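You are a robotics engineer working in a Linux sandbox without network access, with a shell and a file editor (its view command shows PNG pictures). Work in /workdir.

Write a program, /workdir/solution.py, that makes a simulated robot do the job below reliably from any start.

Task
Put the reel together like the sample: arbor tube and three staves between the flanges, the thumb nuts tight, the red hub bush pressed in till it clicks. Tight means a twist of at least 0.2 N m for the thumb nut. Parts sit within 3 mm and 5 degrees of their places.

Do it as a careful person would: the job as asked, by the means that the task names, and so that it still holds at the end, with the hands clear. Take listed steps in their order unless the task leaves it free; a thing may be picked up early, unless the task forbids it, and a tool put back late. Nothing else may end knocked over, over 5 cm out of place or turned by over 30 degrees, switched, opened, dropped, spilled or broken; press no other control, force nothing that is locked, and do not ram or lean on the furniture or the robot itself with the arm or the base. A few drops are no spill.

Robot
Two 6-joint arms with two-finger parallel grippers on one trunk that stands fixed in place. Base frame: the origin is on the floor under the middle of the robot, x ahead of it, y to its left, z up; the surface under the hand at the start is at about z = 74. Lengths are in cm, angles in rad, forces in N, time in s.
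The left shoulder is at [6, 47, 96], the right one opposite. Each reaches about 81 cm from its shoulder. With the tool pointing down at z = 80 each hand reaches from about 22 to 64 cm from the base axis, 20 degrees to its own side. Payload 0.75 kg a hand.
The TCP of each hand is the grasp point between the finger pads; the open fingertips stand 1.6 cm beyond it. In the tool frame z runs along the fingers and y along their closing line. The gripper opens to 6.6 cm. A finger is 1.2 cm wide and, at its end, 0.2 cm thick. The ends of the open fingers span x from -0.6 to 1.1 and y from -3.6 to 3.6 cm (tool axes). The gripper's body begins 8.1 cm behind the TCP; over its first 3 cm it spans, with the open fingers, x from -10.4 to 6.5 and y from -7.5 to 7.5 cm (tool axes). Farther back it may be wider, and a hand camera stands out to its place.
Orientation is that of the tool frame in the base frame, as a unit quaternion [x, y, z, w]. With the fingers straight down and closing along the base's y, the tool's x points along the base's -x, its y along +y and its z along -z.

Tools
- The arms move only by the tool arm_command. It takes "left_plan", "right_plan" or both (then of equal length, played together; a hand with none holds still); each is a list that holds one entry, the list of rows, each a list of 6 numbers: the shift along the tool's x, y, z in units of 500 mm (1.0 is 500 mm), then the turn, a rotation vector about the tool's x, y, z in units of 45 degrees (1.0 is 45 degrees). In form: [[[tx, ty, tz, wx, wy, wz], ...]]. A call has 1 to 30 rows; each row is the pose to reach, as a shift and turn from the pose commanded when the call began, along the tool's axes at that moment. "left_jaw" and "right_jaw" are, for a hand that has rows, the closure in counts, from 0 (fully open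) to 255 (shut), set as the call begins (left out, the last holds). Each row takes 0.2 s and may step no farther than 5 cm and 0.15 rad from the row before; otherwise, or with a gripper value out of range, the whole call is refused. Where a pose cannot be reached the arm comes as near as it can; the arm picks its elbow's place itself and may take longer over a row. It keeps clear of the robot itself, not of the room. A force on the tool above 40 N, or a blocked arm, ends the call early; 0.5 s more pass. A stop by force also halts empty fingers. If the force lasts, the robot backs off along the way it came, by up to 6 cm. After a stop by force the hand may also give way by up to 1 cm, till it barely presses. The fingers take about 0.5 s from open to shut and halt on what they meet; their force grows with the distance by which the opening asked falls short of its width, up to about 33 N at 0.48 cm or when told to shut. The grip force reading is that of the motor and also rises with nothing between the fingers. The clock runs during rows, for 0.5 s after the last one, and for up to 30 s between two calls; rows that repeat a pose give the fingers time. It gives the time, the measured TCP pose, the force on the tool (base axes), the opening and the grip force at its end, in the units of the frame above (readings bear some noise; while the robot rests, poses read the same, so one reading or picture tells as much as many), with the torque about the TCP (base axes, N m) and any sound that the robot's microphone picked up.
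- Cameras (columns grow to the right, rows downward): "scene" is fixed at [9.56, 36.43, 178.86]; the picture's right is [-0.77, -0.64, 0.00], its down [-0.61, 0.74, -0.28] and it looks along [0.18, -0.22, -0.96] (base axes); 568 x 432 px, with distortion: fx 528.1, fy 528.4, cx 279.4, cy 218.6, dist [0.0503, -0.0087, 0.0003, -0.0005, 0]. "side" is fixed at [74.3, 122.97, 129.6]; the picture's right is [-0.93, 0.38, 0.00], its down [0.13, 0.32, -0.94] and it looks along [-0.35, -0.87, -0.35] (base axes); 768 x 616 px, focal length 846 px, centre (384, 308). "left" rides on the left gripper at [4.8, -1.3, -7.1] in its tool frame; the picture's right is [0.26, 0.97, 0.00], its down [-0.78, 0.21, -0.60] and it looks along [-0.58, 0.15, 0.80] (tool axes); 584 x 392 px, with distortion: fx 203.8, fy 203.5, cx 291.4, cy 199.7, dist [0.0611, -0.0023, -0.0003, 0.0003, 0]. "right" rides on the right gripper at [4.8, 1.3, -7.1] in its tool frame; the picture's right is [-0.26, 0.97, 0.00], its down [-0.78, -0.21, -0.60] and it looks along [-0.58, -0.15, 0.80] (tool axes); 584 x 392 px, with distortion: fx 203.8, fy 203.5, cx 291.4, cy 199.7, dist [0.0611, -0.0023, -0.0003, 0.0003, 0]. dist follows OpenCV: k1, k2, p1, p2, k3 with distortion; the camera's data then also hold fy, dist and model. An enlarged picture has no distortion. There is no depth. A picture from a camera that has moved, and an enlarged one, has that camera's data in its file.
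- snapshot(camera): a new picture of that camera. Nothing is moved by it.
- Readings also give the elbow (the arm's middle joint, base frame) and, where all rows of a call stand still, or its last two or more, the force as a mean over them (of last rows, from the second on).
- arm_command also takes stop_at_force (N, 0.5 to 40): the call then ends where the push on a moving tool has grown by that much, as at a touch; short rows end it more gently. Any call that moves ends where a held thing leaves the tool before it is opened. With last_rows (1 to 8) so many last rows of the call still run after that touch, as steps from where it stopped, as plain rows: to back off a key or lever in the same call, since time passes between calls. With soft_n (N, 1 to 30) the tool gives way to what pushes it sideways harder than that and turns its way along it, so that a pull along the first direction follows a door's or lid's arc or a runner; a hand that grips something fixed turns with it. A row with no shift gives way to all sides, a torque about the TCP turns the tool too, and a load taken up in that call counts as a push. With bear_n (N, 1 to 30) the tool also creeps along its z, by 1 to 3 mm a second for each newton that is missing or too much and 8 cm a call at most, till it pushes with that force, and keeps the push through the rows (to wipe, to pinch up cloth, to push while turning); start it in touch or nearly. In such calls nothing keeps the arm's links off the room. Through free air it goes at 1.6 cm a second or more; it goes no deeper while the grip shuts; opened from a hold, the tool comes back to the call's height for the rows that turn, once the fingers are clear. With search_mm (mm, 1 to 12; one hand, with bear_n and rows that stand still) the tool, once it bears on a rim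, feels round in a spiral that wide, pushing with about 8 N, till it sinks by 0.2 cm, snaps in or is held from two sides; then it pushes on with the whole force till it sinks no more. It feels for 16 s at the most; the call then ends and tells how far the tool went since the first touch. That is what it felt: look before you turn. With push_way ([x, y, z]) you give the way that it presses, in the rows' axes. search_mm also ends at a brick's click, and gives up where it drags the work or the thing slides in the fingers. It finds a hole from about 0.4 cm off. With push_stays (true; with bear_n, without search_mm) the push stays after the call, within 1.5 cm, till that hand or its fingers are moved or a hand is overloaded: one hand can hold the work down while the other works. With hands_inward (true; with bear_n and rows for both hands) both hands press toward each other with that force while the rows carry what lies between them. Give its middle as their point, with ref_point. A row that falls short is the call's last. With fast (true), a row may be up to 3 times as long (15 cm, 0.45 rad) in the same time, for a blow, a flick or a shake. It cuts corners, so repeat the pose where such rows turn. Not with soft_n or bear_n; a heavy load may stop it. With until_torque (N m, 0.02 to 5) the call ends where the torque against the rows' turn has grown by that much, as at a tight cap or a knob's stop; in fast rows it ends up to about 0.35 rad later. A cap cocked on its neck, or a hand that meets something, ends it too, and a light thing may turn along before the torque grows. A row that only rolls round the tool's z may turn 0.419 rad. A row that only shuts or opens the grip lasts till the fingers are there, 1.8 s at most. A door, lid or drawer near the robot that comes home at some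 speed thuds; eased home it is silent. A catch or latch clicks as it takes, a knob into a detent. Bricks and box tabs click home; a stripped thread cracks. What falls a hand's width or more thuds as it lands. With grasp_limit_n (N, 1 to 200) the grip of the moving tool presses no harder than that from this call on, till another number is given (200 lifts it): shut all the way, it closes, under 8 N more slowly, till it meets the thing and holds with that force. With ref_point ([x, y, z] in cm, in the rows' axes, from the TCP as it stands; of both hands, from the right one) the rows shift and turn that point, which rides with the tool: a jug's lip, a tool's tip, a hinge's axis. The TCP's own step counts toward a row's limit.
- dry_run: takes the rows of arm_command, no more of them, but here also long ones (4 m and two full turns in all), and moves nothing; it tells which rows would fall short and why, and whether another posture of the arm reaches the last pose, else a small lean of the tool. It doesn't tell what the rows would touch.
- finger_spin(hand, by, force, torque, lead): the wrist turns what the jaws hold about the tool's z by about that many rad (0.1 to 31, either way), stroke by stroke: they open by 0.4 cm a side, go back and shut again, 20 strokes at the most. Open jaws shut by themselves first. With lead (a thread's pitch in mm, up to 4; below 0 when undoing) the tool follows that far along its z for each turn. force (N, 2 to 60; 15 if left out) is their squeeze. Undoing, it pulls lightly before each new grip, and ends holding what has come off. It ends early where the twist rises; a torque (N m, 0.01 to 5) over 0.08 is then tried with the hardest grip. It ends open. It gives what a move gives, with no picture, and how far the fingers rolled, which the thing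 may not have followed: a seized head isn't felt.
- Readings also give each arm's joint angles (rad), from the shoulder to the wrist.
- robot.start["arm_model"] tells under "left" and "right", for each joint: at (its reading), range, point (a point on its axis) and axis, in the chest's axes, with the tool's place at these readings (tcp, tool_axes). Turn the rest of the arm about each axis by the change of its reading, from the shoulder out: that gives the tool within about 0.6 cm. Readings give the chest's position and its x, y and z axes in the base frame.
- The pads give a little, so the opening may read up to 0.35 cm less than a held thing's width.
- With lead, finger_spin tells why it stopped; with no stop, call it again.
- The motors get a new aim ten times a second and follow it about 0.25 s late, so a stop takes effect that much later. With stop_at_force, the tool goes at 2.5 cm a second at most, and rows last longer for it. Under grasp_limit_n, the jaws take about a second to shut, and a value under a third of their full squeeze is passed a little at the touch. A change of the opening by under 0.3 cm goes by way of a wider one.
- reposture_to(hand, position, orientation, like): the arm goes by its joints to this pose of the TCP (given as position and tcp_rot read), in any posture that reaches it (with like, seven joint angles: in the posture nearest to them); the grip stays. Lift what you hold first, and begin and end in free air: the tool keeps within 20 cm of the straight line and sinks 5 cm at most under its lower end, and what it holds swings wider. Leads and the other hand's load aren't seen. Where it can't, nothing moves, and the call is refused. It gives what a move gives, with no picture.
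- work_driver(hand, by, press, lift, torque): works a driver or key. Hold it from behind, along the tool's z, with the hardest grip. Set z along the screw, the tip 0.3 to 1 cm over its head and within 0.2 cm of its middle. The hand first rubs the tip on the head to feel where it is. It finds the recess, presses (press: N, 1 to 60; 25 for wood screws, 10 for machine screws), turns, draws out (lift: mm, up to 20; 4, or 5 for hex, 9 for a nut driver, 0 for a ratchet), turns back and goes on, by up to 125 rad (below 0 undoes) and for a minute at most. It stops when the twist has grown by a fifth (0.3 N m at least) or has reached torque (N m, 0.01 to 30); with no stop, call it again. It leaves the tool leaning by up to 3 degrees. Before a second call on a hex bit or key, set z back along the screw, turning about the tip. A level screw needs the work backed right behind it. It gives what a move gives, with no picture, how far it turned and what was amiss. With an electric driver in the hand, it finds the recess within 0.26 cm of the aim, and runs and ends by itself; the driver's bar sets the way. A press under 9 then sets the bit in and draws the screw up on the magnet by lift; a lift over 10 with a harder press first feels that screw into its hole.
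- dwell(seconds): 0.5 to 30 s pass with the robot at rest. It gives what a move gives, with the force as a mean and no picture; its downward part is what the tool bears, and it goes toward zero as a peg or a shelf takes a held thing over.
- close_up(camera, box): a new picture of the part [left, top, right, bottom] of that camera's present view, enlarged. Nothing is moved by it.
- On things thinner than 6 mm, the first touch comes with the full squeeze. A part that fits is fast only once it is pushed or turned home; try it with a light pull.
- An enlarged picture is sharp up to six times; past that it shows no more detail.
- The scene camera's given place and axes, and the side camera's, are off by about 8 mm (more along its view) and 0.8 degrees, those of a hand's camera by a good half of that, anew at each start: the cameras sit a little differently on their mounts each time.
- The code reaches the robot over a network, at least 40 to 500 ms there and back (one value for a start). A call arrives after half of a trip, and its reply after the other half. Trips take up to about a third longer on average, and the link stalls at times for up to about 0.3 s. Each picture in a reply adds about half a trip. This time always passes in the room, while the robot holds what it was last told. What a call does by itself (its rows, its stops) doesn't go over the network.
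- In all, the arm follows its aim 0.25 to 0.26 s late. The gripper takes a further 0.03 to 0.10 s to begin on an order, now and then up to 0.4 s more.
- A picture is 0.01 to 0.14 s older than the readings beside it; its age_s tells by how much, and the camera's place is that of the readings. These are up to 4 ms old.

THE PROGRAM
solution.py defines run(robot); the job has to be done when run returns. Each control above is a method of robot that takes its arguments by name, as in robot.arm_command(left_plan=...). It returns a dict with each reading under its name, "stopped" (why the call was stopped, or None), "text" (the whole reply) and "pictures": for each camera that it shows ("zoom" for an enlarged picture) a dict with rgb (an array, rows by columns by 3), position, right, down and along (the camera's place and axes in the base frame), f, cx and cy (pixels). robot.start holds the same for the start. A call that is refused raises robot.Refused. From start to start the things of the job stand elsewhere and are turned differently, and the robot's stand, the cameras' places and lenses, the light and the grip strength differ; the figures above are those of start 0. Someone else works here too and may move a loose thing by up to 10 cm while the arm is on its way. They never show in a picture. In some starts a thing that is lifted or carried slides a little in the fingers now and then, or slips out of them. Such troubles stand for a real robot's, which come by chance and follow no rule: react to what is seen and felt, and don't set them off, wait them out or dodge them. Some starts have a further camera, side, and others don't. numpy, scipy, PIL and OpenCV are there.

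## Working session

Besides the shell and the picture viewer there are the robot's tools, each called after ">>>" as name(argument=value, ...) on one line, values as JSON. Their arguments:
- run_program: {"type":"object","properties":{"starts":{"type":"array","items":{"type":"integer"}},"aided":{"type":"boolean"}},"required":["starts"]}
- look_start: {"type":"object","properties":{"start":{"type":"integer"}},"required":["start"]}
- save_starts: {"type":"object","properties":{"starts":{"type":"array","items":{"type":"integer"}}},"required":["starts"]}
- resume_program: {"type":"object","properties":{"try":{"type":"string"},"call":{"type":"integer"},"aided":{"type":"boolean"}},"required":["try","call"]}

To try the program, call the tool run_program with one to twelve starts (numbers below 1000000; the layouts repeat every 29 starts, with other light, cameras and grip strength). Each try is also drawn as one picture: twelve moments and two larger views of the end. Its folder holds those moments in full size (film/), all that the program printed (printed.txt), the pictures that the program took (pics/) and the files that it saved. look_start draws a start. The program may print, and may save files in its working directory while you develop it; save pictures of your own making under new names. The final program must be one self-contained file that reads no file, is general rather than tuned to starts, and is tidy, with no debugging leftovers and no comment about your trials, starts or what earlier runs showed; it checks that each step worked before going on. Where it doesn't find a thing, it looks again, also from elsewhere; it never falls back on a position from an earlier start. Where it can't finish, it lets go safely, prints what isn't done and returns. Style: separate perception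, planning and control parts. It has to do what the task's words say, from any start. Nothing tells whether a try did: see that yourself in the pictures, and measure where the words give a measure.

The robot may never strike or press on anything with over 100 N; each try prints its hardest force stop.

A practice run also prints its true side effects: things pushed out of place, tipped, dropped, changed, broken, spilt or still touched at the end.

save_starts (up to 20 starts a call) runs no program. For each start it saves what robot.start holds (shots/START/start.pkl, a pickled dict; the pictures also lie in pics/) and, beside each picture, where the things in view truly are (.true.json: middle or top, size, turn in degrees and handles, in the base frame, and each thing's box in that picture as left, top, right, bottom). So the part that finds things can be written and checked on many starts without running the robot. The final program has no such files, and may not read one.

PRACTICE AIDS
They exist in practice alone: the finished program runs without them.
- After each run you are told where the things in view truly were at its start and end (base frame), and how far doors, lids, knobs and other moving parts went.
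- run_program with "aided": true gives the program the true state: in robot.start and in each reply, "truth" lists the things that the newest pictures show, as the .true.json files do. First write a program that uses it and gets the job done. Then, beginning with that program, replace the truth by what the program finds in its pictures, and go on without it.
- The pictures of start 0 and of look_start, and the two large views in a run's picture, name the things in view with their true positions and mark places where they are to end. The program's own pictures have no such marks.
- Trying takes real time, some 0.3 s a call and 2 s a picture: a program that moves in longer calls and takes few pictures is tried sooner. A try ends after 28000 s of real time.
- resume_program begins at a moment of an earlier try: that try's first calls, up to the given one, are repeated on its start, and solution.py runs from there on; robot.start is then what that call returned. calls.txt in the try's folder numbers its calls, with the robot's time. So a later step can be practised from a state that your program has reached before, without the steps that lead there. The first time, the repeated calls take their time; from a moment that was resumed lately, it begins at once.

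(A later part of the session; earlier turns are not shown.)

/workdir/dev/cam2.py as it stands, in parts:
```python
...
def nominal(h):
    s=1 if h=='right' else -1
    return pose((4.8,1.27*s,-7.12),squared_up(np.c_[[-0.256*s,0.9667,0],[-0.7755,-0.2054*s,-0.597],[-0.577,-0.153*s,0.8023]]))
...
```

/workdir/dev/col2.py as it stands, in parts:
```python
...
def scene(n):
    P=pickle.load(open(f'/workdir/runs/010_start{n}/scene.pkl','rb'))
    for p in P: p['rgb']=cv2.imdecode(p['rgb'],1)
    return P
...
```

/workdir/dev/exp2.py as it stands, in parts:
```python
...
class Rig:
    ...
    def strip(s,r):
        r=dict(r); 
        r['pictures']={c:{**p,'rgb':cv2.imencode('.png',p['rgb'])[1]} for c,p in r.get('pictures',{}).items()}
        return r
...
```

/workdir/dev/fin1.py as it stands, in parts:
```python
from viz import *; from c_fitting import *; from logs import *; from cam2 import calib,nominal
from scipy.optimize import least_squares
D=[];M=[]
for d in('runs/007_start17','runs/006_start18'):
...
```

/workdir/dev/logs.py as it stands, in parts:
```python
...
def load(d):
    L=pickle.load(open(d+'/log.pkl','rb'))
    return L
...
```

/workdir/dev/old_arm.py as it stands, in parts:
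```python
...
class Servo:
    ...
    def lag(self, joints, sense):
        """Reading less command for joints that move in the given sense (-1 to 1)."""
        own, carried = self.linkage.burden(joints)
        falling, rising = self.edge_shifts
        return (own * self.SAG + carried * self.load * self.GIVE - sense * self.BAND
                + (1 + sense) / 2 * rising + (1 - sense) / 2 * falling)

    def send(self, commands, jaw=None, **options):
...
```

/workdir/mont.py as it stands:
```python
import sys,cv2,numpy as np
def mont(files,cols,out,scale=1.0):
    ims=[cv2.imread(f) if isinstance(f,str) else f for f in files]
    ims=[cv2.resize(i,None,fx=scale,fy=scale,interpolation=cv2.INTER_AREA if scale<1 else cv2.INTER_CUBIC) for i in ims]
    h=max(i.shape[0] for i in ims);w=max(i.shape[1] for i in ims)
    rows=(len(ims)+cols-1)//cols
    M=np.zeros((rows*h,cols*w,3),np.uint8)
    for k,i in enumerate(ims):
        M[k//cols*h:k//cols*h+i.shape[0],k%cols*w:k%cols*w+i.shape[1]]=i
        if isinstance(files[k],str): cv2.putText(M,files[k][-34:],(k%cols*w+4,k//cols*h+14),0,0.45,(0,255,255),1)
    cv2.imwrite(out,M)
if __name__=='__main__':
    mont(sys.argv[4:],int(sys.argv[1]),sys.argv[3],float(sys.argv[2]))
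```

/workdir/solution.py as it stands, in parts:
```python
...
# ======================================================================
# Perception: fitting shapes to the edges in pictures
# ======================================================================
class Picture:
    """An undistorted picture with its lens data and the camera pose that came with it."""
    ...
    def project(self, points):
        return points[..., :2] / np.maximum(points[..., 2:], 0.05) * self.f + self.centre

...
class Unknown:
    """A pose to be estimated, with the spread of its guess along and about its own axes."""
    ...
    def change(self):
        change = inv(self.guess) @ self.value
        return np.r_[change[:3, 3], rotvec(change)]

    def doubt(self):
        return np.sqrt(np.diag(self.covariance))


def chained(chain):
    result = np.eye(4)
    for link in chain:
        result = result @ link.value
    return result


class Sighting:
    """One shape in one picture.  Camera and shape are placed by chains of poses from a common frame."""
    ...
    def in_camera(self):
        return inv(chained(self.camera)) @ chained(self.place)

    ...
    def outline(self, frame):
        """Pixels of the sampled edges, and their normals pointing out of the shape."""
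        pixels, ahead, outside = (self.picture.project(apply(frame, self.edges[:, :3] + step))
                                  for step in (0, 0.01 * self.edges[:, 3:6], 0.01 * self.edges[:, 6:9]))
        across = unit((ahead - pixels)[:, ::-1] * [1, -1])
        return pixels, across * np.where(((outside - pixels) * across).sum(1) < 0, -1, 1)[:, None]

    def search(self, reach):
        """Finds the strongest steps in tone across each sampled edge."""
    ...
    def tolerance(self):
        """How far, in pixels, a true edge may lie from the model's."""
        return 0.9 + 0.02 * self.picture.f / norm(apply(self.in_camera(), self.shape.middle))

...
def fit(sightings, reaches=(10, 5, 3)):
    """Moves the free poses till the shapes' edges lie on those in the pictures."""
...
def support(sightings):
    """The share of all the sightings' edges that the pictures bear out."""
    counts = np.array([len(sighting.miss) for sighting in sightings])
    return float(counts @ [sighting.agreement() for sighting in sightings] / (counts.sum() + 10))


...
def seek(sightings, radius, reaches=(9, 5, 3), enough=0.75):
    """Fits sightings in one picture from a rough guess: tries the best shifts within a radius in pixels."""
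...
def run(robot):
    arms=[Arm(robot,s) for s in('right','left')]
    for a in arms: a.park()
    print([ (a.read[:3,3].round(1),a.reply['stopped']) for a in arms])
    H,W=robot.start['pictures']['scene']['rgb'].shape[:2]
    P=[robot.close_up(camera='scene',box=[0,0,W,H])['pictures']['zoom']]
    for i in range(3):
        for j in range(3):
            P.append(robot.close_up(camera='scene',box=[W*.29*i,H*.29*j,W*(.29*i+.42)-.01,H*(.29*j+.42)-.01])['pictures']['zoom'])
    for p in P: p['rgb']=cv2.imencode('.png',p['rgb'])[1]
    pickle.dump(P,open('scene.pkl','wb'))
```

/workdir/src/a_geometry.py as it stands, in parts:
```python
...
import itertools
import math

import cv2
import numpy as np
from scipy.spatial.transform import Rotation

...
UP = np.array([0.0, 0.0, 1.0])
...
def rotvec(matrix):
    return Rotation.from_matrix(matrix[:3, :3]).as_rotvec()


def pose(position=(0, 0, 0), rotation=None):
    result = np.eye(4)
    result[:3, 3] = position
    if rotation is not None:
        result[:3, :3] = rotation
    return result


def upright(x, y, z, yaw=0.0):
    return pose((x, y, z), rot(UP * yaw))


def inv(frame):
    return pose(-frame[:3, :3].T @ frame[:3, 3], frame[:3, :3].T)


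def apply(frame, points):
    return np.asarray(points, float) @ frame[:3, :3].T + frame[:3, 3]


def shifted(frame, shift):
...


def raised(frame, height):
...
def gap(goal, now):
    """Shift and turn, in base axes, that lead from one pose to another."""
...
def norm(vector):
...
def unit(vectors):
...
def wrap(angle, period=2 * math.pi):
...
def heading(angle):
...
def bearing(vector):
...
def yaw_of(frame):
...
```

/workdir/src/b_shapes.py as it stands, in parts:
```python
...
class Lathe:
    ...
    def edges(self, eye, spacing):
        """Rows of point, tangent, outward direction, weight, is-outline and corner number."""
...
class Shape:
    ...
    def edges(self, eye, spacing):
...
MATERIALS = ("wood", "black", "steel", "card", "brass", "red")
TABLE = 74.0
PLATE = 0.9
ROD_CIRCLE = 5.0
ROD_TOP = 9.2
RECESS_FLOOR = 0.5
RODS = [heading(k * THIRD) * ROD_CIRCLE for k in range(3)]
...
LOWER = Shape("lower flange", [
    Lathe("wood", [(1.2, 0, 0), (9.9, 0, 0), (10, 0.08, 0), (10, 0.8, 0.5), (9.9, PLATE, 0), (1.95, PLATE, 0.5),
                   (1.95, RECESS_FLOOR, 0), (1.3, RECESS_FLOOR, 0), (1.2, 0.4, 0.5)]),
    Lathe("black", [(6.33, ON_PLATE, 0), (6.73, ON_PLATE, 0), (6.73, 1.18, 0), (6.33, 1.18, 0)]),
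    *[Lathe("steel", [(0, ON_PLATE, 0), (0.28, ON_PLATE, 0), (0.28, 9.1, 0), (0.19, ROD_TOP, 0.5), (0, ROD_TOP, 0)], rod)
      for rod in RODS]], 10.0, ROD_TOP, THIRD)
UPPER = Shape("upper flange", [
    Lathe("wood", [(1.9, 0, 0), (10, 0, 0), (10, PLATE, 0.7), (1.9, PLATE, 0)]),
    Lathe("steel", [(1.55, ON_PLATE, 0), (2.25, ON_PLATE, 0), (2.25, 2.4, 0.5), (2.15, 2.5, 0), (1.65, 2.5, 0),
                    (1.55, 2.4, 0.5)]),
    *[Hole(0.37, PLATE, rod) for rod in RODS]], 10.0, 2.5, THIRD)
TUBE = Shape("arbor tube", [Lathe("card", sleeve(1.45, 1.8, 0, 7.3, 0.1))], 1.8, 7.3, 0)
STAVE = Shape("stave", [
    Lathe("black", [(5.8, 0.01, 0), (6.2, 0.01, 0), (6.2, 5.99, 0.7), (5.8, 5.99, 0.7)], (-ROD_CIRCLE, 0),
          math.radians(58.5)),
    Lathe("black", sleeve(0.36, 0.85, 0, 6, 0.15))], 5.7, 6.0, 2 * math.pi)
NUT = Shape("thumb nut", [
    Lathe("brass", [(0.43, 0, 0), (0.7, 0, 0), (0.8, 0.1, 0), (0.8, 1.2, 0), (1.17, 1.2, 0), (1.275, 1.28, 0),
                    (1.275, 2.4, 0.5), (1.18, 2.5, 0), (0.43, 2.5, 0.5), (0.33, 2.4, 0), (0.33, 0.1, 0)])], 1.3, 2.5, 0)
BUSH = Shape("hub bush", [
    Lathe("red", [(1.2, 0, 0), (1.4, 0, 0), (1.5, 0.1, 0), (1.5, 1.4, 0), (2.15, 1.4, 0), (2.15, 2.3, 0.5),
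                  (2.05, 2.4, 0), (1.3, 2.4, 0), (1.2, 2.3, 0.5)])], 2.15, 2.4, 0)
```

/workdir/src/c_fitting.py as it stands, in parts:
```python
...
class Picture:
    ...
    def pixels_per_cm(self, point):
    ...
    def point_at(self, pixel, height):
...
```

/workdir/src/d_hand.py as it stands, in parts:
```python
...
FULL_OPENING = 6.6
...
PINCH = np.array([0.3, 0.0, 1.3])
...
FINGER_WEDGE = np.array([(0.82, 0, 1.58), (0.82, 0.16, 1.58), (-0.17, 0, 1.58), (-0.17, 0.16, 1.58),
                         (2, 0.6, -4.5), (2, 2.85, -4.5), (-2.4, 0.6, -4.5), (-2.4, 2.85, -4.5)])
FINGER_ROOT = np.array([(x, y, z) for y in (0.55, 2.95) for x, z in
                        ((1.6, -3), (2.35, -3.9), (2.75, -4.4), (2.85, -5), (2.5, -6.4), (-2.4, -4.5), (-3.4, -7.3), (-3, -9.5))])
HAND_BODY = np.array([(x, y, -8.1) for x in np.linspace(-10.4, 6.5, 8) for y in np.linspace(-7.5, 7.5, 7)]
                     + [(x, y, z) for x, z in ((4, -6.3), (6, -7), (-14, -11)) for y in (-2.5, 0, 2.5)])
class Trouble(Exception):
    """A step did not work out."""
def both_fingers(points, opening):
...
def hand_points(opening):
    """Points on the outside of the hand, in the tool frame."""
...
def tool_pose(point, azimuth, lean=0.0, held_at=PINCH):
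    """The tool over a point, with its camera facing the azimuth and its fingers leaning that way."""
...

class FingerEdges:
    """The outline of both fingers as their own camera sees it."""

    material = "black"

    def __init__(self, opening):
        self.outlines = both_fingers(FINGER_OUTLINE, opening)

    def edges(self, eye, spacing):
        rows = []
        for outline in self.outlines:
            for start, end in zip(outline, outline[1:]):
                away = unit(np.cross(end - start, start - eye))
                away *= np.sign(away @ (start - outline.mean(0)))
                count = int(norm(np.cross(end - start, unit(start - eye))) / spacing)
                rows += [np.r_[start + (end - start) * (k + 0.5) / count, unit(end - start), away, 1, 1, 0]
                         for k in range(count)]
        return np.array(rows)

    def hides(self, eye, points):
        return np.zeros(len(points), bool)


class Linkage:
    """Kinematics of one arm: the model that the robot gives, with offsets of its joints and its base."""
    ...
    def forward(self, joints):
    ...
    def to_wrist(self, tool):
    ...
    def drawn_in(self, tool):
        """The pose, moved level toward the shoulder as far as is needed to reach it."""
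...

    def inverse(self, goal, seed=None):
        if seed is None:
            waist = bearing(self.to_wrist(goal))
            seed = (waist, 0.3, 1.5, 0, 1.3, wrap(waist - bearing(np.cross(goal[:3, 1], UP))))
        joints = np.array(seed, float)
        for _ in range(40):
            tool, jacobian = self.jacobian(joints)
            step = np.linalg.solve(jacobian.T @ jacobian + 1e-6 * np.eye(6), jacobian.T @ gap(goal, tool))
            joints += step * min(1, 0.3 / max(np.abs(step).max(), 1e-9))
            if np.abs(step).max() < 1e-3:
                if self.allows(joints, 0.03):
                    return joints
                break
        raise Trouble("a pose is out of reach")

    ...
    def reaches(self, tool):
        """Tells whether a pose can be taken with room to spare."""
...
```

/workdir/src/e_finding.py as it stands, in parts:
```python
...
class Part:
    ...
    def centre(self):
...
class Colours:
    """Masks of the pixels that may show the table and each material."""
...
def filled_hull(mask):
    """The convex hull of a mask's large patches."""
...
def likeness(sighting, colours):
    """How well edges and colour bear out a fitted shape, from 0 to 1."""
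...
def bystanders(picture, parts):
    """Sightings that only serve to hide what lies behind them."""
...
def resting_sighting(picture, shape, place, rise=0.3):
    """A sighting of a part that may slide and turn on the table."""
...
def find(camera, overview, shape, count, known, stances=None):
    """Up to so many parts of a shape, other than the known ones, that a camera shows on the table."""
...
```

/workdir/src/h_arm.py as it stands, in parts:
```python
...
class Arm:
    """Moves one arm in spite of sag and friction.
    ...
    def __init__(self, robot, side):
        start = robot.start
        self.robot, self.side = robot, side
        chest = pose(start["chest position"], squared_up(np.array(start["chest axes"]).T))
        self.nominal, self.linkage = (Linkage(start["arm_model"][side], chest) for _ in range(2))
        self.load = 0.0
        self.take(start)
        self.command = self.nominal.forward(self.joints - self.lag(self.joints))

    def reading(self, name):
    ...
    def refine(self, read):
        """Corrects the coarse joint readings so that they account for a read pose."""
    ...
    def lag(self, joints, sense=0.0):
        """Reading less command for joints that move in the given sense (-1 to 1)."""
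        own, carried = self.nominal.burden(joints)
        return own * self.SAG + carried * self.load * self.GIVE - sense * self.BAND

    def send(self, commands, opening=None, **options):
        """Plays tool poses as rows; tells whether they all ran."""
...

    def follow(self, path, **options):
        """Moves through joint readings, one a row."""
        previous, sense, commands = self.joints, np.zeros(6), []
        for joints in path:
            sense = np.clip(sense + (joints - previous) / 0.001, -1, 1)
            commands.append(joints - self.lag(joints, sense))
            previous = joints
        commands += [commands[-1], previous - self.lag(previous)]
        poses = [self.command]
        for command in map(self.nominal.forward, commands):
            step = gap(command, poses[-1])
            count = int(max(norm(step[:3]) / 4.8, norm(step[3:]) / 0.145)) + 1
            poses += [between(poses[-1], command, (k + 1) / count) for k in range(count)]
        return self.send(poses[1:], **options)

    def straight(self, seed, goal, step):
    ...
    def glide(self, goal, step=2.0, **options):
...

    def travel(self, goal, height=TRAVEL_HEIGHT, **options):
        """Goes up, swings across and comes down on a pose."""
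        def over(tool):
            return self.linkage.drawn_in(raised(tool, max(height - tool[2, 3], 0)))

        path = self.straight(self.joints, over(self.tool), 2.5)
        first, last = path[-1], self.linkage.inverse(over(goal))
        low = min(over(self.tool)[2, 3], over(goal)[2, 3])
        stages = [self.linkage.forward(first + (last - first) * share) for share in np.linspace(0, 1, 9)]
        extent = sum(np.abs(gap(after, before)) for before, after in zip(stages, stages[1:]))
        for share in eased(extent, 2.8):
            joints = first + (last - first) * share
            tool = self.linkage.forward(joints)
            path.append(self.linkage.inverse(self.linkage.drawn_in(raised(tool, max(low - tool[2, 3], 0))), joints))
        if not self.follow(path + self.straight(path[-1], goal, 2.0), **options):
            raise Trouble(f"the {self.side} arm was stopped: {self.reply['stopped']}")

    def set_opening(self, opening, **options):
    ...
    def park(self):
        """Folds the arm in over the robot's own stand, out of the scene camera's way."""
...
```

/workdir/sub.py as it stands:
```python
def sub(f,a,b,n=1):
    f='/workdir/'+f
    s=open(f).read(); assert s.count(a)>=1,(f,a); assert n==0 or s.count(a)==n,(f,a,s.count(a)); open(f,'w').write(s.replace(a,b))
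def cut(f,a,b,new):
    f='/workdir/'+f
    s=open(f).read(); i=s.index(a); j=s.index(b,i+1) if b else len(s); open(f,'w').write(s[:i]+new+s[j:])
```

```bash
cd /workdir && cat > src/f_sight.py <<'EOF'
from e_finding import *
# ======================================================================
# Perception: the cameras and the state of the bench
# ======================================================================

KIT = ((UPPER, 1), (BUSH, 1), (TUBE, 1), (STAVE, 3), (NUT, 3))


class Camera:
    def __init__(self, robot, name):
        self.robot, self.name = robot, name
        lens = robot.start["pictures"][name]
        self.first = Picture(lens)
        self.bulge = lens.get("dist", [0])[0]
        self.offset = np.zeros(3)

    def place(self):
        return shifted(self.first.given, self.offset)

    def shoot(self, spot=None, radius=0.0):
        """A picture of the whole view, or an enlarged one of a ball around a spot."""
        lens = self.first
        low, high = np.zeros(2), lens.size.astype(float)
        if spot is not None:
            point = apply(inv(self.place()), spot)
            flat = point[:2] / max(point[2], 1.0)
            half = np.minimum(lens.f * radius / max(point[2], 1.0) * lens.size / lens.size[1], lens.size / 2)
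            middle = np.clip(lens.centre + lens.f * flat * (1 + self.bulge * flat @ flat), half, lens.size - half)
            low, high = np.ceil(middle - half), np.floor(middle + half)
        return self.developed(Picture(self.robot.close_up(camera=self.name, box=[*low, *high])["pictures"]["zoom"]))

    def developed(self, picture):
        picture.pose = self.place()
        return picture


class HandCamera(Camera):
    """A hand's camera.  It also calibrates its own mount and the joint offsets of its arm."""

    def __init__(self, robot, arm):
        super().__init__(robot, arm.side)
        self.arm = arm
        self.given_mount = self.mount = inv(arm.read) @ self.first.given
        self.fixes = []

    def place(self):
        return self.arm.tool @ self.mount

    def developed(self, picture):
        self.arm.refine(picture.given @ inv(self.given_mount))
        covered = np.zeros(picture.covered.shape, np.uint8)
        for points in both_fingers(FINGER_WEDGE, self.arm.opening) + both_fingers(FINGER_ROOT, self.arm.opening):
            corners = cv2.convexHull(np.rint(picture.project(apply(inv(self.mount), points))).astype(np.int32))
            cv2.fillConvexPoly(covered, corners, 1)
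            cv2.polylines(covered, [corners], True, 1, 4 + int(picture.f / 100))
        picture.covered = covered > 0
        return super().developed(picture)

    def finger_sighting(self, mount):
        picture = self.shoot()
        picture.covered[:] = False
        return Sighting(picture, [mount], Fingers(self.arm.opening), [])

    def calibrate_mount(self):
        """Finds where the camera sits from the outline of the fingers, at two openings."""
        mount = Unknown(self.given_mount, 0.8, 0.006)
        sightings = []
        for opening in (3.0, FULL_OPENING):
            self.arm.set_opening(opening)
            sightings.append(self.finger_sighting(mount))
        seek(sightings[1:], 40, (22, 14, 8, 4))
        fit(sightings, (8, 4, 3))
        if support(sightings) < 0.5:
            raise Trouble(f"the {self.name} camera does not make out its fingers")
        self.mount = mount.value

    def take_fix(self, flange):
        """Notes the tool's true pose relative to the bare lower flange; tells whether that worked."""
        picture = self.shoot()
        place = Unknown(picture.pose, 1.5, 0.06)
        sighting = Sighting(picture, [place], LOWER, [Unknown(flange)])
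        if seek([sighting], 60, (14, 8, 5, 3)) < 0.65 or place.doubt()[3:].max() > 0.01:
            return False
        self.fixes.append((self.arm.joints, inv(flange) @ place.value @ inv(self.mount)))
        return True

    def calibrate_arm(self, flange, doubt):
        """Fits the arm's offsets to the fixes; returns the flange's pose that goes with them."""
        linkage = self.arm.linkage

        def residuals(values):
            linkage.offsets, linkage.base = values[:6], values[6:9]
            moved = flange @ upright(values[9], values[10], 0, values[11])
            misses = [gap(moved @ tool, linkage.forward(joints)) / np.repeat([0.05, 0.002], 3) for joints, tool in self.fixes]
            joints = self.fixes[0][0]
            drift = gap(linkage.forward(joints), self.arm.nominal.forward(joints))[:3] / 0.5
            return np.r_[np.concatenate(misses), drift, values / np.r_[[0.04] * 6, [0.35] * 3, doubt, doubt, doubt / 50]]

        values = least_squares(residuals, np.zeros(12), loss="soft_l1", f_scale=2.0, x_scale="jac").x
        self.res = residuals(values)
        return flange @ upright(values[9], values[10], 0, values[11])


class Bench:
    """What is known of the parts and the table."""

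    def __init__(self, scene):
        self.scene = scene
        self.reel, self.parts, self.table = None, [], None

    def all_parts(self, but=None):
        return [part for part in [self.reel] + self.parts if part is not but and part.grip is None]

    def of_shape(self, shape):
        return [part for part in self.parts if part.shape is shape]

    def seated(self, shape=None):
        return [part for part in self.parts if part.seat is not None and shape in (None, part.shape)]

    def move_reel(self, place):
        self.reel.pose = upright(place[0, 3], place[1, 3], TABLE, yaw_of(place))
        for part in self.seated():
            part.pose = self.reel.pose @ part.seat

    def from_edge(self, point):
        return cv2.pointPolygonTest(self.table, (float(point[0]), float(point[1])), True)

    def survey(self):
        """Finds the table, the lower flange and the loose parts with the scene camera."""
        overview = self.scene.shoot()
        rim = cv2.convexHull(cv2.findNonZero(filled_hull(Colours(overview).table).astype(np.uint8)))[:, 0]
        self.table = np.array([overview.point_at(pixel, TABLE)[:2] for pixel in rim], np.float32)
        if not self.seated():
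            found = find(self.scene, overview, LOWER, 1, [])
            if not found:
                raise Trouble("the lower flange is not to be seen")
            self.reel = found[0]
        self.parts = [part for part in self.parts if not part.loose]
        self.complete(self.scene, overview)

    def complete(self, camera, overview):
        for shape, count in KIT:
            if len(self.of_shape(shape)) < count:
                self.parts += find(camera, overview, shape, count - len(self.of_shape(shape)), self.all_parts())

    def refresh(self, picture, part, doubt=2.0):
        """Corrects the pose of a loose part from a picture; tells whether it was there."""
        sighting = resting_sighting(picture, part.shape, part.pose)
        near = [other for other in self.all_parts(part) if norm(other.centre - part.centre) < 25]
        seek([sighting] + bystanders(picture, near), doubt * picture.pixels_per_cm(part.centre), (12, 7, 4, 3))
        score = likeness(sighting, Colours(picture))
        show(picture, [sighting], f"refresh {part.shape.name} {score:.2f} {sighting.place[0].change().round(2)}")
        if score < 0.45:
            return False
        link = sighting.place[0].value
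        part.pose = upright(*link[:3, 3], yaw_of(link)) @ sighting.place[1].value
        return True

    def reel_sightings(self, picture, link):
        camera = [Unknown(picture.pose)]
        return [Sighting(picture, camera, LOWER, [link])] + [
            Sighting(picture, camera, part.shape, [link, Unknown(part.seat, (0.05, 0.05, 0.02), (0.003, 0.003, 0.01))])
            for part in self.seated()]

    def view_reel(self, camera, held=None, doubt=2.0):
        """Measures the reel, and how a part sits in the hand; returns the reel's pose as this arm sees it."""
        picture = camera.shoot()
        link = Unknown(self.reel.pose, (doubt, doubt, 0.25), (0.005, 0.005, doubt / 10))
        reel = self.reel_sightings(picture, link)
        carried = [self.view_grip(picture, camera.arm.tool, held)] if held else []
        for sighting in carried:
            sighting.used = False
        score = seek(reel + carried, doubt * picture.pixels_per_cm(self.reel.centre), (12, 7, 4, 3))
        show(picture, reel + carried, f"reel {score:.2f} {link.change().round(3)} sd {link.doubt().round(3)}")
        if score < 0.5:
            raise Trouble("the reel is not where it was")
        self.move_reel(link.value)
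        return link.value

    def view_grip(self, picture, tool, part):
        """Corrects how a part sits in the hand."""
        link = Unknown(tool @ pose(PINCH), (0.15, 0.05, 0.15), (0.015, 0.03, 0.03 if part.shape.period else 0))
        sighting = Sighting(picture, [Unknown(picture.pose)], part.shape, [link, Unknown(pose(-PINCH) @ part.grip)])
        fit([sighting], (10, 6, 4, 3))
        show(picture, [sighting], f"grip {support([sighting]):.2f} {link.change().round(3)} sd {link.doubt().round(3)}")
        part.grip = inv(tool) @ chained(sighting.place)
        return sighting
EOF
cat > src/g_planning.py <<'EOF'
from f_sight import *
# ======================================================================
# Planning
# ======================================================================

STACK_TOP = 2 * PLATE + STAVE.height
SEATS = {TUBE: [upright(0, 0, RECESS_FLOOR)],
         STAVE: [upright(rod[0], rod[1], PLATE, bearing(rod)) for rod in RODS],
         UPPER: [upright(0, 0, STACK_TOP - PLATE)],
         NUT: [upright(rod[0], rod[1], STACK_TOP) for rod in RODS],
         BUSH: [upright(0, 0, 8.0)]}
# Height of a part over its seat where it first meets the reel.
ENTRY = {TUBE: PLATE - RECESS_FLOOR, STAVE: ROD_TOP - PLATE, UPPER: ROD_TOP - STACK_TOP + PLATE,
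         NUT: ROD_TOP - STACK_TOP, BUSH: 1.4}

Hold = namedtuple("Hold", "tool width cost")


def holds(shape, anywhere=False):
    """Ways to hold a standing part, with the tool's pose in the part's frame."""
    def leaning(point, azimuths, width, leans, cost=0.0, held_at=PINCH):
        return [Hold(tool_pose(np.array(point, float), azimuth, math.radians(lean), held_at), width,
                     cost + abs(lean) / 10 * (2 if lean < 0 else 1)) for azimuth in azimuths for lean in leans]

    leans = (0, 8, 16, 24, 32, 40, 48) if anywhere else (0, 8, 16, 24, 32)
    if shape is STAVE:
        result = leaning((0.175, 0, 4.4), (-math.pi / 2, math.pi / 2), 2.05, (-10,) + leans)
        for angle in (-0.85, -0.55, 0.55, 0.85) if anywhere else ():
            point = 6 * heading(angle) + (-ROD_CIRCLE, 0, 4.0)
            result += leaning(point, (angle - math.pi / 2, angle + math.pi / 2), 0.4, leans, 5.0)
        return result
    if shape is LOWER:
        return leaning(RODS[0] + UP * 7.9, np.arange(24) * math.pi / 12, 0.58, leans + (56,))
    if shape is UPPER:
        return leaning(UP * 1.65, np.arange(8) * math.pi / 12, 4.5, leans)
    if shape is NUT:
        return leaning(UP * 1.0, [0], 2.55, [0], held_at=PINCH * UP) + leaning(UP * 1.6, [0], 2.55, leans[1:] * anywhere)
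    return leaning(UP * {TUBE: 5.6, BUSH: 1.75}[shape], [0], 2 * shape.radius, leans)


def like_poses(shape, place):
    """The poses in which a part looks the same."""
    return [place @ upright(0, 0, 0, yaw) for yaw in np.arange(0, 6.28, shape.period or math.pi / 12)]


def clearance(tool, opening, parts):
    points = apply(tool, hand_points(opening))
    return min([part.shape.distance(apply(inv(part.pose), points)).min()
                for part in parts if norm(part.centre - tool[:3, 3]) < 32] + [5.0])


def stance_cost(linkage, tool, lift, opening, obstacles):
    """How awkward it is to come down on a tool pose from a height; infinite where it cannot be done."""
    slack = min(linkage.slack(tool), linkage.slack(raised(tool, lift)))
    if slack < 0 or apply(tool, HAND_BODY)[:, 2].min() < TABLE + 1.5:
        return math.inf
    room = clearance(tool, opening, obstacles)
    if room < 0.45 or not linkage.reaches(tool):
        return math.inf
    twist = wrap(bearing(np.cross(tool[:3, 1], UP)) - bearing(linkage.to_wrist(tool)))
    return 0.5 * twist ** 2 + 4 * max(2 - room, 0) + 0.3 * max(3 - slack, 0)


def best_stance(linkage, shape, places, tool_in_part, lift, opening, obstacles):
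    """Cost and part pose of the easiest way to stand over any of the places with a given hold."""
    options = [(stance_cost(linkage, like @ tool_in_part, lift, opening, obstacles), like)
               for place in places for like in like_poses(shape, place)]
    return min(options, key=lambda option: option[0])


def open_for(hold):
    return min(hold.width + 2.2, FULL_OPENING)


def plan_transfer(linkage, part, places, lift, obstacles, anywhere=False):
    """The best hold for taking a part to one of the places, or None."""
    best, best_cost = None, math.inf
    loose = [other for other in obstacles if other.loose and other.shape is not LOWER]
    for hold in sorted(holds(part.shape, anywhere), key=lambda hold: hold.cost):
        if hold.cost >= best_cost:
            break
        cost, like = best_stance(linkage, part.shape, [part.pose], hold.tool, 4.0, open_for(hold), obstacles)
        if hold.cost + cost < best_cost:
            cost += hold.cost + best_stance(linkage, part.shape, places, hold.tool, lift + 0.5, hold.width + 1, loose)[0]
            if cost < best_cost:
                best, best_cost = hold._replace(tool=inv(part.pose) @ like @ hold.tool), cost
    return best


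def work_margin(right, left, reel):
    """How much reach both arms have to spare for their work on the reel at a pose."""
    tools = [tool_pose(apply(reel, rod) + UP * (ROD_TOP + 6.5), 0, held_at=PINCH * UP) for rod in RODS]
    middle = reel[:3, 3] + UP * (ROD_TOP + 3)
    leaning = tool_pose(middle, bearing(middle - left.shoulder), math.radians(30))
    return min([right.slack(tool) - 0.4 for tool in tools] + [left.slack(leaning)])


def distance_to_way(part, start, end):
    """How far a part stands from the straight way between two points on the table."""
    points, way = (apply(part.pose, part.shape.hull) - start)[:, :2], (end - start)[:2]
    shares = np.clip(points @ way / max(way @ way, 1e-6), 0, 1)
    return np.linalg.norm(points - np.outer(shares, way), axis=1).min()


def plan_work_spot(bench, right, left):
    """Where to draw the reel so that both arms can work on it, and the parts that are in the way."""
    options, start = [], bench.reel.pose[:3, 3]
    loose = [part for part in bench.parts if part.loose]
    for x, y in itertools.product(np.arange(26, 60, 1.0), np.arange(-22, 8, 1.0)):
        place = upright(x, y, TABLE, yaw_of(bench.reel.pose))
        spot, inside = place[:3, 3], bench.from_edge((x, y))
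        if inside > 8.5 and work_margin(right, left, place) > 1.3:
            blockers = [part for part in loose if distance_to_way(part, start, spot) < LOWER.radius + 0.8
                        or distance_to_way(part, spot, spot) < LOWER.radius + (3.5 if part.shape is NUT else 2.0)]
            cost = (0.2 * norm(spot - start) + 8 * len(blockers) + max(11 - inside, 0)
                    + max(3 - work_margin(right, left, place), 0))
            options.append((cost, place, blockers))
    if not options:
        raise Trouble("there is no place where both arms reach the reel")
    return min(options, key=lambda option: option[0])[1:]


def plan_drag(linkage, bench, shift):
    """Cost and hold on a rod for drawing the reel by a shift."""
    options = []
    loose = [part for part in bench.parts if part.loose]
    for hold, like in itertools.product(holds(LOWER, True), like_poses(LOWER, np.eye(4))):
        tool = bench.reel.pose @ like @ hold.tool
        cost = stance_cost(linkage, tool, 4.0, open_for(hold), loose)
        if cost < math.inf:
            leading = unit(apply(bench.reel.pose @ like, RODS[0]) - bench.reel.pose[:3, 3]) @ unit(shift)
            cost += hold.cost - 6 * leading + stance_cost(linkage, shifted(tool, shift), 4.0, open_for(hold), loose)
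        options.append((cost, hold._replace(tool=like @ hold.tool)))
    return min(options, key=lambda option: option[0])


def free_place(bench, linkage, part, reel_goal):
    """A clear place within easy reach to set a part down on."""
    others = np.concatenate([apply(other.pose, other.shape.hull)[:, :2] for other in bench.all_parts(part)])
    way = np.linspace(bench.reel.pose[:2, 3], reel_goal[:2, 3], 12)
    options = []
    for distance, angle in itertools.product(np.arange(30, 53, 2.0), np.arange(-1.6, 1.6, 0.05)):
        spot = linkage.shoulder + distance * heading(angle)
        room = min(np.linalg.norm(others - spot[:2], axis=1).min(), bench.from_edge(spot),
                   np.linalg.norm(way - spot[:2], axis=1).min() - LOWER.radius - 1.5) - part.shape.radius
        options.append((0.03 * norm((spot - part.centre)[:2]) - min(room, 5.0),
                        upright(spot[0], spot[1], TABLE, angle + math.pi / 2)))
    return min(options, key=lambda option: option[0])[1]
EOF
python - <<'EOF'
from sub import *
sub('src/a_geometry.py','import math\n','import math\nfrom collections import namedtuple\n')
sub('src/a_geometry.py','from scipy.spatial','from scipy.optimize import least_squares\nfrom scipy.spatial')
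sub('src/d_hand.py','class FingerEdges:','class Fingers:')
sub('src/d_hand.py','    material = "black"\n','    middle = np.zeros(3)\n')
sub('src/d_hand.py','away, 1, 1, 0]','away, 1, 1, 0, BLACK, 0]')
sub('src/b_shapes.py','TABLE = 74.0\n','BLACK = MATERIALS.index("black")\nTABLE = 74.0\n')
sub('src/h_arm.py','''        self.load = 0.0
''','''        self.load = 0.0
        self.trim = np.zeros((2, 6))
''')
sub('src/h_arm.py','''        return own * self.SAG + carried * self.load * self.GIVE - sense * self.BAND
''','''        return (own * self.SAG + carried * self.load * self.GIVE - sense * self.BAND
                + (1 - sense) / 2 * self.trim[0] + (1 + sense) / 2 * self.trim[1])
''')
sub('src/h_arm.py','def follow(self, path, **options):\n        """Moves through joint readings, one a row."""','def follow(self, path, free=True, **options):\n        """Moves through joint readings, one a row.  A move that ends in free air trims the bands\' edges."""')
sub('src/h_arm.py','''        return self.send(poses[1:], **options)
''','''        start = self.joints
        done = self.send(poses[1:], **options)
        note("follow", side=self.side, start=start, goal=previous, sense=sense, got=self.joints, trim=self.trim.copy(), free=free, n=len(path), load=self.load)
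        if done and free:
            self.trim += 0.25 * np.array([sense == -1, sense == 1]) * np.clip(self.joints - previous, -0.01, 0.01)
        return done
''')
sub('src/h_arm.py','''    def travel(''','''    def miss(self, goal, point):
        """How far a point that rides with the tool is from where it would be at the goal."""
        return apply(goal, point) - apply(self.tool, point)

    def home_in(self, goal, tolerance, point=PINCH, tries=6):
        """Repeats small corrections till a point on the tool is within a level distance of its goal."""
        for _ in range(tries):
            miss = self.miss(goal, point)
            if norm(miss[:2]) < tolerance and abs(miss[2]) < max(0.15, tolerance) and norm(gap(goal, self.tool)[3:]) < 0.014:
                break
            self.glide(goal, 1.0)

    def travel(''')
EOF
cat > src/i_job.py <<'EOF'
from g_planning import *
from h_arm import *
# ======================================================================
# Control: the job
# ======================================================================

WEIGHT = {TUBE: 0.2, STAVE: 0.4, UPPER: 2.0, NUT: 0.5, BUSH: 0.2}


class Job:
    def __init__(self, robot):
        self.robot = robot
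        self.right, self.left = self.arms = [Arm(robot, side) for side in ("right", "left")]
        self.cameras = {arm: HandCamera(robot, arm) for arm in self.arms}
        self.bench = Bench(Camera(robot, "scene"))

    def use(self, arm):
        for other in self.arms:
            if other is not arm:
                other.park()

    def prepare(self):
        self.use(None)
        self.bench.survey()
        seen = self.bench.reel.pose
        self.calibrate(self.left, 2.0)
        self.calibrate(self.right, 0.3)
        shift = self.bench.reel.pose[:3, 3] - seen[:3, 3]
        self.bench.scene.offset += shift
        self.bench.table += shift[:2].astype(np.float32)
        for part in self.bench.parts:
            part.pose = shifted(part.pose, shift)

    def calibrate(self, arm, doubt):
        self.use(arm)
        camera, flange = self.cameras[arm], self.bench.reel.pose
        toward = bearing(flange[:3, 3] - arm.linkage.shoulder)
        distance = norm((flange[:3, 3] - arm.linkage.shoulder)[:2])
        views = ((12, 0, 22, 0), (8, 0.25, 18, 0), (4, 0.1, 22, -0.7), (4, -0.1, 16, 0.7), (8, -0.25, 20, 0), (30, -0.1, 16, 0), (24, 0.1, 30, 0))
        for number, (short, aside, height, twist) in enumerate(views):
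            radius = min(distance, 62) - short
            point = (arm.linkage.shoulder + radius * heading(toward + aside)) * [1, 1, 0] + UP * (TABLE + height)
            sight = flange[:3, 3] - point
            azimuth = toward + np.clip(wrap(bearing(sight) - toward) + twist, -1.5, 1.5)
            lean = np.clip(math.atan2(sight @ heading(azimuth) + 5, height + 8) - 0.4, 0, 0.7)
            arm.travel(arm.linkage.drawn_in(tool_pose(point, azimuth, lean)), TABLE + 16)
            if number == 0:
                camera.calibrate_mount()
            if camera.take_fix(self.bench.reel.pose):
                self.bench.move_reel(camera.calibrate_arm(flange, doubt))
        say(arm.side, len(camera.fixes), "off", (arm.linkage.offsets * 1000).round(), "base", arm.linkage.base.round(2), "rms", camera.res[:-15].reshape(-1, 6).std(0).round(1), "mount", gap(camera.mount, camera.given_mount).round(3), self.bench.reel.centre.round(2))
        if len(camera.fixes) < 4:
            raise Trouble(f"the {arm.side} camera does not make out the lower flange")

    def observe(self, arm, part, doubt=2.0):
        camera = self.cameras[arm]
        if part is self.bench.reel:
            self.bench.view_reel(camera, doubt=doubt)
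        elif not self.bench.refresh(camera.shoot(), part, doubt):
            raise Trouble(f"the {part.shape.name} is not where it was")

    def grasp(self, arm, part, hold):
        self.use(arm)
        hover = part.shape.height - apply(hold.tool, PINCH)[2] + 2.0
        arm.travel(raised(part.pose @ hold.tool, hover), opening=open_for(hold))
        self.observe(arm, part)
        arm.home_in(raised(part.pose @ hold.tool, hover - 0.7), 0.3)
        arm.glide(part.pose @ hold.tool, 0.8)
        self.observe(arm, part, 0.7)
        arm.home_in(part.pose @ hold.tool, 0.08)
        say("grasp miss", arm.miss(part.pose @ hold.tool, PINCH).round(2))
        arm.set_opening(0)
        say("width", arm.opening, hold.width, arm.reading("grip_force"))
        if not -0.45 < arm.opening - hold.width < 0.25:
            raise Trouble(f"the fingers missed the {part.shape.name}")
        return hover

    def pick(self, arm, part, hold):
        hover = self.grasp(arm, part, hold)
        grip = inv(arm.tool) @ part.pose
        part.grip = shifted(grip, [0, -apply(grip @ hold.tool, PINCH)[1], 0])
        arm.load = WEIGHT[part.shape]
        arm.glide(raised(arm.tool, 3), 1.0)

    def release(self, arm, part, gap_width, rise):
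        part.pose, part.grip = arm.tool @ part.grip, None
        arm.load = 0.0
        arm.follow([arm.joints], free=False)
        arm.set_opening(arm.opening + gap_width)
        arm.glide(raised(arm.tool, rise), 0.8)

    def set_aside(self, part, reel_goal):
        arm = self.arm_for(part.shape)
        place = free_place(self.bench, arm.linkage, part, reel_goal)
        places = [place, place @ upright(0, 0, 0, math.pi)]
        hold = plan_transfer(arm.linkage, part, places, 3.0, self.bench.all_parts(part), anywhere=True)
        if hold is None:
            raise Trouble(f"the {part.shape.name} cannot be reached")
        self.pick(arm, part, hold)
        _, place = best_stance(arm.linkage, part.shape, places, inv(part.grip), 3.0, hold.width + 2, self.bench.all_parts())
        arm.travel(raised(place @ inv(part.grip), 2.0))
        self.bench.view_grip(self.cameras[arm].shoot(), arm.tool, part)
        arm.glide(raised(place @ inv(part.grip), -0.2), 0.4, free=False)
        self.release(arm, part, 2.0, 4.0)
        part.pose = place
        self.observe(arm, part)

    def arm_for(self, shape):
        return self.left if shape in (UPPER, BUSH) else self.right

    def bring_reel(self):
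        bench, linkages = self.bench, (self.right.linkage, self.left.linkage)
        for _ in range(3):
            if work_margin(*linkages, bench.reel.pose) > 0:
                return
            goal, blockers = plan_work_spot(bench, *linkages)
            say("work spot", goal[:2, 3], [p.shape.name for p in blockers])
            for part in blockers:
                self.set_aside(part, goal)
            arm = self.right
            cost, hold = plan_drag(arm.linkage, bench, goal[:3, 3] - bench.reel.pose[:3, 3])
            if cost == math.inf:
                raise Trouble("the lower flange cannot be reached")
            self.grasp(arm, bench.reel, hold)
            grip = inv(arm.tool) @ bench.reel.pose
            arm.glide(goal @ inv(grip), 0.7, free=False)
            bench.move_reel(arm.tool @ grip)
            arm.set_opening(4.0)
            arm.glide(raised(arm.tool, 5), 1.0)
            bench.view_reel(self.cameras[arm], doubt=3.0)
        raise Trouble("the reel did not come within reach")

    def free_seats(self, shape):
        taken = [part.seat[:2, 3] for part in self.bench.seated(shape)]
        return [seat for seat in SEATS[shape] if all(norm(seat[:2, 3] - other) > 2 for other in taken)]

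    def fetch(self, shape):
        bench, arm = self.bench, self.arm_for(shape)
        for _ in range(3):
            places = [bench.reel.pose @ seat for seat in self.free_seats(shape)]
            parts = sorted((part for part in bench.of_shape(shape) if part.loose),
                           key=lambda part: norm(part.centre - arm.linkage.shoulder))
            if not parts:
                raise Trouble(f"no loose {shape.name} is to be seen")
            for part in parts:
                hold = plan_transfer(arm.linkage, part, places, ENTRY[shape] + 1.2, bench.all_parts(part))
                if hold:
                    self.pick(arm, part, hold)
                    return part
            self.set_aside(parts[0], bench.reel.pose)
        raise Trouble(f"there is no way to take the {shape.name} to the reel")

    def insert(self, part):
        bench, shape = self.bench, part.shape
        arm = self.arm_for(shape)
        camera = self.cameras[arm]
        loose = [other for other in bench.parts if other.loose]
        places = [bench.reel.pose @ seat for seat in self.free_seats(shape)]
        _, place = best_stance(arm.linkage, shape, places, inv(part.grip), ENTRY[shape], arm.opening + 1, loose)
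        seat = inv(bench.reel.pose) @ place
        arm.travel(raised(place @ inv(part.grip), ENTRY[shape] + 2.2))
        for attempt in range(6):
            reel = bench.view_reel(camera, part)
            home, tip = reel @ seat @ inv(part.grip), part.grip[:3, 3]
            arm.home_in(raised(home, ENTRY[shape] + 0.5), 0.05, tip)
            reel = bench.view_reel(camera, part, 0.5)
            home, tip = reel @ seat @ inv(part.grip), part.grip[:3, 3]
            arm.home_in(raised(home, ENTRY[shape] + 0.4), 0.05, tip)
            say("over", arm.miss(raised(home, ENTRY[shape]), tip).round(2))
            arm.glide(raised(home, ENTRY[shape] - 0.8), 0.2, free=False)
            miss = arm.miss(raised(home, ENTRY[shape]), tip)
            say("down", miss.round(2), arm.reading("wrist_force"))
            reel = bench.view_reel(camera, part, 0.5)
            now = inv(reel @ seat) @ arm.tool @ part.grip
            say("seen", (now[:3, 3] - UP * ENTRY[shape]).round(2), rotvec(now).round(3))
            if miss[2] > 0.25 or shape is NUT:
                break
            arm.glide(raised(arm.tool, 0.8), 0.3)
        else:
            raise Trouble(f"the {shape.name} does not go in")
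        if shape is NUT:
            return seat
        home = reel @ seat @ inv(part.grip)
        arm.glide(raised(home, -0.3), 0.4, free=False)
        say("home", arm.miss(home, tip).round(2), arm.reading("wrist_force"))
        self.release(arm, part, 0.9, 5.0)
        part.seat = seat
        bench.view_reel(camera)

    def fit_part(self, shape):
        self.bring_reel()
        self.insert(self.fetch(shape))
EOF
cat > dev/devkit.py <<'EOF'
import pickle, base64, zlib, traceback
np.set_printoptions(precision=3,suppress=True,linewidth=200)
class _D: n=0; k=0; log=[]; notes=[]; last=None; truth=None
def say(*a):
    _D.log.append('[%d] '%_D.n+' '.join(str(x) for x in a))
def note(kind,**k): _D.notes.append((kind,_D.n,k))
def show(picture,sightings,text=''):
    sc=2
    im=cv2.resize(picture.rgb[...,::-1],None,fx=sc,fy=sc,interpolation=cv2.INTER_CUBIC)
    for s in sightings:
        if s.picture is picture and len(s.edges):
            px,_=s.outline(s.in_camera())
            ok=np.abs(s.miss)<1.3*s.tolerance() if len(s.miss)==len(px) else None
            for i,p in enumerate(px):
                if abs(p).max()<3000: cv2.circle(im,tuple((((p+0.5)*sc-0.5)*8).round().astype(int).tolist()),10,(255,255,0) if ok is None else (0,255,0) if ok[i] else (255,0,255),-1,cv2.LINE_AA,3)
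    _D.k+=1; cv2.putText(im,'%d %s'%(_D.k,text[:40]),(4,24),0,0.9,(0,0,255),2)
    cv2.imwrite('v%03d.jpg'%_D.k,im); say('v%d'%_D.k,text)
    note('pic',k=_D.k,png=cv2.imencode('.png',picture.rgb)[1],pose=picture.pose,f=picture.f,centre=picture.centre,covered=np.packbits(picture.covered),text=text,
         things=[(getattr(s.shape,'name','fingers'),chained(s.place),np.linalg.multi_dot([np.eye(4),np.eye(4)]+[l.guess for l in s.place]),s.used) for s in sightings])
class Spy:
    def __init__(s,r): s.r=r; s.start=r.start; s.Refused=r.Refused
    def __getstate__(s): return {}
    def __getattr__(s,name):
        if name.startswith('_') or name=='r': raise AttributeError(name)
        def call(**k):
            _D.n+=1; r=getattr(s.r,name)(**k); _D.last=r
            if r.get('truth'): _D.truth=r['truth']
            if r.get('stopped'): say('STOP',name,r['stopped'])
            ex={a:b for a,b in r.items() if not a.startswith(('left_','right_','chest','pictures','text','truth','time_s','stopped','left joints','right joints'))}
            if ex and name!='close_up': say('EXTRA',name,ex)
            return r
        return call
def truth(*names):
    for t in _D.truth or []:
        if not names or any(n in t['name'] for n in names): say('  TRUE',t['name'],t['centre'],t['yaw'],t.get('tilt'))
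_SH=dict(LOWER=LOWER,UPPER=UPPER,TUBE=TUBE,STAVE=STAVE,NUT=NUT,BUSH=BUSH)
def _names(): return {**_SH,**{k:v for k,v in globals().items() if isinstance(v,type) and v.__module__==Job.__module__}}
class _P(pickle.Pickler):
    def persistent_id(s,o):
        if isinstance(o,Spy): return 'robot'
        if isinstance(o,(Shape,type)):
            for k,v in _names().items():
                if v is o: return k
def checkpoint(job,name):
    for c in [job.bench.scene,*job.cameras.values()]: c.first.rgb=c.first.tones=c.first.covered=None
    a=job.right; a.send([a.command])
    with open('ck_%d.pkl'%_D.n,'wb') as f: _P(f).dump(job)
    say('CHECKPOINT',name)
def restore(robot):
    import io
    class U(pickle.Unpickler):
        def persistent_load(s,k): return robot if k=='robot' else _names()[k]
    _D.n=RESUME_AT
    return U(io.BytesIO(zlib.decompress(base64.b64decode(RESUME)))).load()
def run(robot):
    robot=Spy(robot)
    try: main(robot, restore(robot) if 'RESUME' in globals() else None)
    except Exception: say(traceback.format_exc())
    open('log.txt','w').write('\n'.join(_D.log)+'\n'); pickle.dump(_D.notes,open('notes.pkl','wb'))
    print(_D.log[-1][-300:])
EOF
cat > build.py <<'EOF'
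import sys,re,glob,base64,zlib
def join(files):
    out=[]
    for f in files:
        if f.endswith('.pkl'):
            out.append('RESUME=%r\nRESUME_AT=%s'%(base64.b64encode(zlib.compress(open(f,'rb').read())),re.search(r'ck_(\d+)',f)[1])); continue
        s=open(f).read()
        s=re.sub(r'^from [a-z]_\w+ import \*\n','',s,flags=re.M)
        out.append(s.strip('\n'))
    return '\n\n\n'.join(out)+'\n'
s=join(sorted(glob.glob('/workdir/src/?_*.py'))+sys.argv[1:])
if not sys.argv[1:]: s=re.sub(r'^ *(say|show|note|truth|checkpoint)\(.*\n','',s,flags=re.M)
compile(s,'solution.py','exec')
open('/workdir/solution.py','w').write(s)
EOF
cat > dev/m1.py <<'EOF'
def main(robot,job):
    job=Job(robot); job.prepare(); checkpoint(job,'prepared')
    job.bring_reel(); truth('lower'); checkpoint(job,'brought')
    job.fit_part(TUBE); truth('lower','tube'); checkpoint(job,'tube')
    job.fit_part(STAVE); truth('lower','stave'); checkpoint(job,'stave')
EOF
sed -i "s/        else: print('   rej'.*/        say('find', shape.name, spot.round(), round(score, 2))/; /found\[-1\].score = score/d" src/e_finding.py
python build.py dev/devkit.py dev/m1.py; python -m pyflakes solution.py 2>&1 | head
```

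```text
python3.13: No module named pyflakes
```

>>> run_program(starts=[6], aided=true)

```text
start 6: the program ran to its end; ended at 6 s after 1 calls; force stops 0; side effects: none; picture: runs/011_start6/film.png
truly, at the start (base frame, cm): lower reel flange middle [51.2, -1.5, 78.6], turned -77.0 degrees; arbor tube middle [40.1, -22.9, 77.6], turned -80.0 degrees; upper reel flange middle [48.1, 28.0, 75.3], turned -42.0 degrees; barrel stave middle [62.9, -19.5, 77.0], turned -100.0 degrees; barrel stave middle [54.8, -25.6, 77.0], turned -86.0 degrees; barrel stave middle [57.9, -33.2, 77.0], turned -105.0 degrees; hub bush middle [31.2, 12.2, 75.2], turned -104.0 degrees; thumb nut middle [33.1, -30.5, 75.2], turned -75.0 degrees; thumb nut middle [42.0, -33.0, 75.2], turned -93.0 degrees; thumb nut middle [31.9, -35.7, 75.2], turned -124.0 degrees
truly, at the end (base frame, cm): lower reel flange middle [51.2, -1.5, 78.6], turned -77.0 degrees; arbor tube middle [40.1, -22.9, 77.6], turned -80.0 degrees; upper reel flange middle [48.1, 28.0, 75.3], turned -42.0 degrees; barrel stave middle [62.9, -19.5, 77.0], turned -100.0 degrees; barrel stave middle [54.8, -25.6, 77.0], turned -86.0 degrees; barrel stave middle [57.9, -33.2, 77.0], turned -105.0 degrees; hub bush middle [31.2, 12.2, 75.2], turned -104.0 degrees; thumb nut middle [33.1, -30.5, 75.2], turned -75.0 degrees; thumb nut middle [42.0, -33.0, 75.2], turned -93.0 degrees; thumb nut middle [31.9, -35.7, 75.2], turned -124.0 degrees
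^^^^
  File "solution.py", line 1341, in travel
    first, last = path[-1], self.linkage.inverse(over(goal))
                            ~~~~~~~~~~~~~~~~~~~~^^^^^^^^^^^^
  File "solution.py", line 700, in inverse
    raise Trouble("a pose is out of reach")
<run_path>.Trouble: a pose is out of reach
```

```bash
cd /workdir && python - <<'EOF'
from sub import *
cut('src/d_hand.py','    def inverse(','        for _ in range(40)','''    def rough_posture(self, tool):
        wrist = self.to_wrist(tool)
        waist = bearing(wrist)
        elbow = 2 * math.acos(min(norm(wrist) / self.stretch, 1)) + 0.2
        shoulder = math.atan2(norm(wrist[:2]), wrist[2]) - elbow / 2
        pitch = math.pi - math.atan2(tool[:3, 2] @ heading(waist), -tool[2, 2]) - shoulder - elbow
        return np.array([waist, shoulder, elbow, 0, pitch, wrap(waist - azimuth_of(tool))])

    def inverse(self, goal, seed=None):
        joints = self.rough_posture(goal) if seed is None else seed.copy()
''')
sub('src/d_hand.py','class Fingers:','''def azimuth_of(tool):
    return bearing(np.cross(tool[:3, 1], UP))


class Fingers:''')
sub('src/g_planning.py','bearing(np.cross(tool[:3, 1], UP))','azimuth_of(tool)')
EOF
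cat > dev/t1.py <<'EOF'
from viz import *; from d_hand import *; import pickle
st=pickle.load(open('shots/6/start.pkl','rb'))
for h in('right','left'):
    K=Linkage(st['arm_model'][h],pose(st['chest position'])); a=-math.copysign(1.7,K.shoulder[1])
    g=tool_pose(K.shoulder+25*heading(a)+2*UP,a); print(K.rough_posture(g),K.at,K.axes); print(K.inverse(g))
EOF
python dev/t1.py; python build.py dev/devkit.py dev/m1.py; wc -l solution.py
```

```text
[ 1.7   -0.24   2.135  0.     1.247  0.   ] [0.51  0.177 1.501 0.003 1.484 0.507] [[ 0.     0.     1.   ]
 [-0.488  0.873  0.   ]
 [-0.488  0.873  0.   ]
 [ 0.868  0.485 -0.107]
 [-0.488  0.873  0.003]
 [-0.019 -0.007 -1.   ]]
[ 1.7   -0.322  2.131 -0.     1.333 -0.001]
[-1.7   -0.24   2.135  0.     1.247  0.   ] [0.937 0.457 0.987 0.001 1.721 0.932] [[ 0.     0.    -1.   ]
 [ 0.806  0.592  0.   ]
 [ 0.806  0.592  0.   ]
 [-0.587  0.799 -0.127]
 [ 0.806  0.592 -0.   ]
 [ 0.014 -0.019  1.   ]]
1637 solution.pyTraceback (most recent call last):
  File "/workdir/dev/t1.py", line 5, in <module>
    g=tool_pose(K.shoulder+25*heading(a)+2*UP,a); print(K.rough_posture(g),K.at,K.axes); print(K.inverse(g))
                                                                                               ~~~~~~~~~^^^
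  File "/workdir/src/d_hand.py", line 132, in inverse
    raise Trouble("a pose is out of reach")
d_hand.Trouble: a pose is out of reach
```

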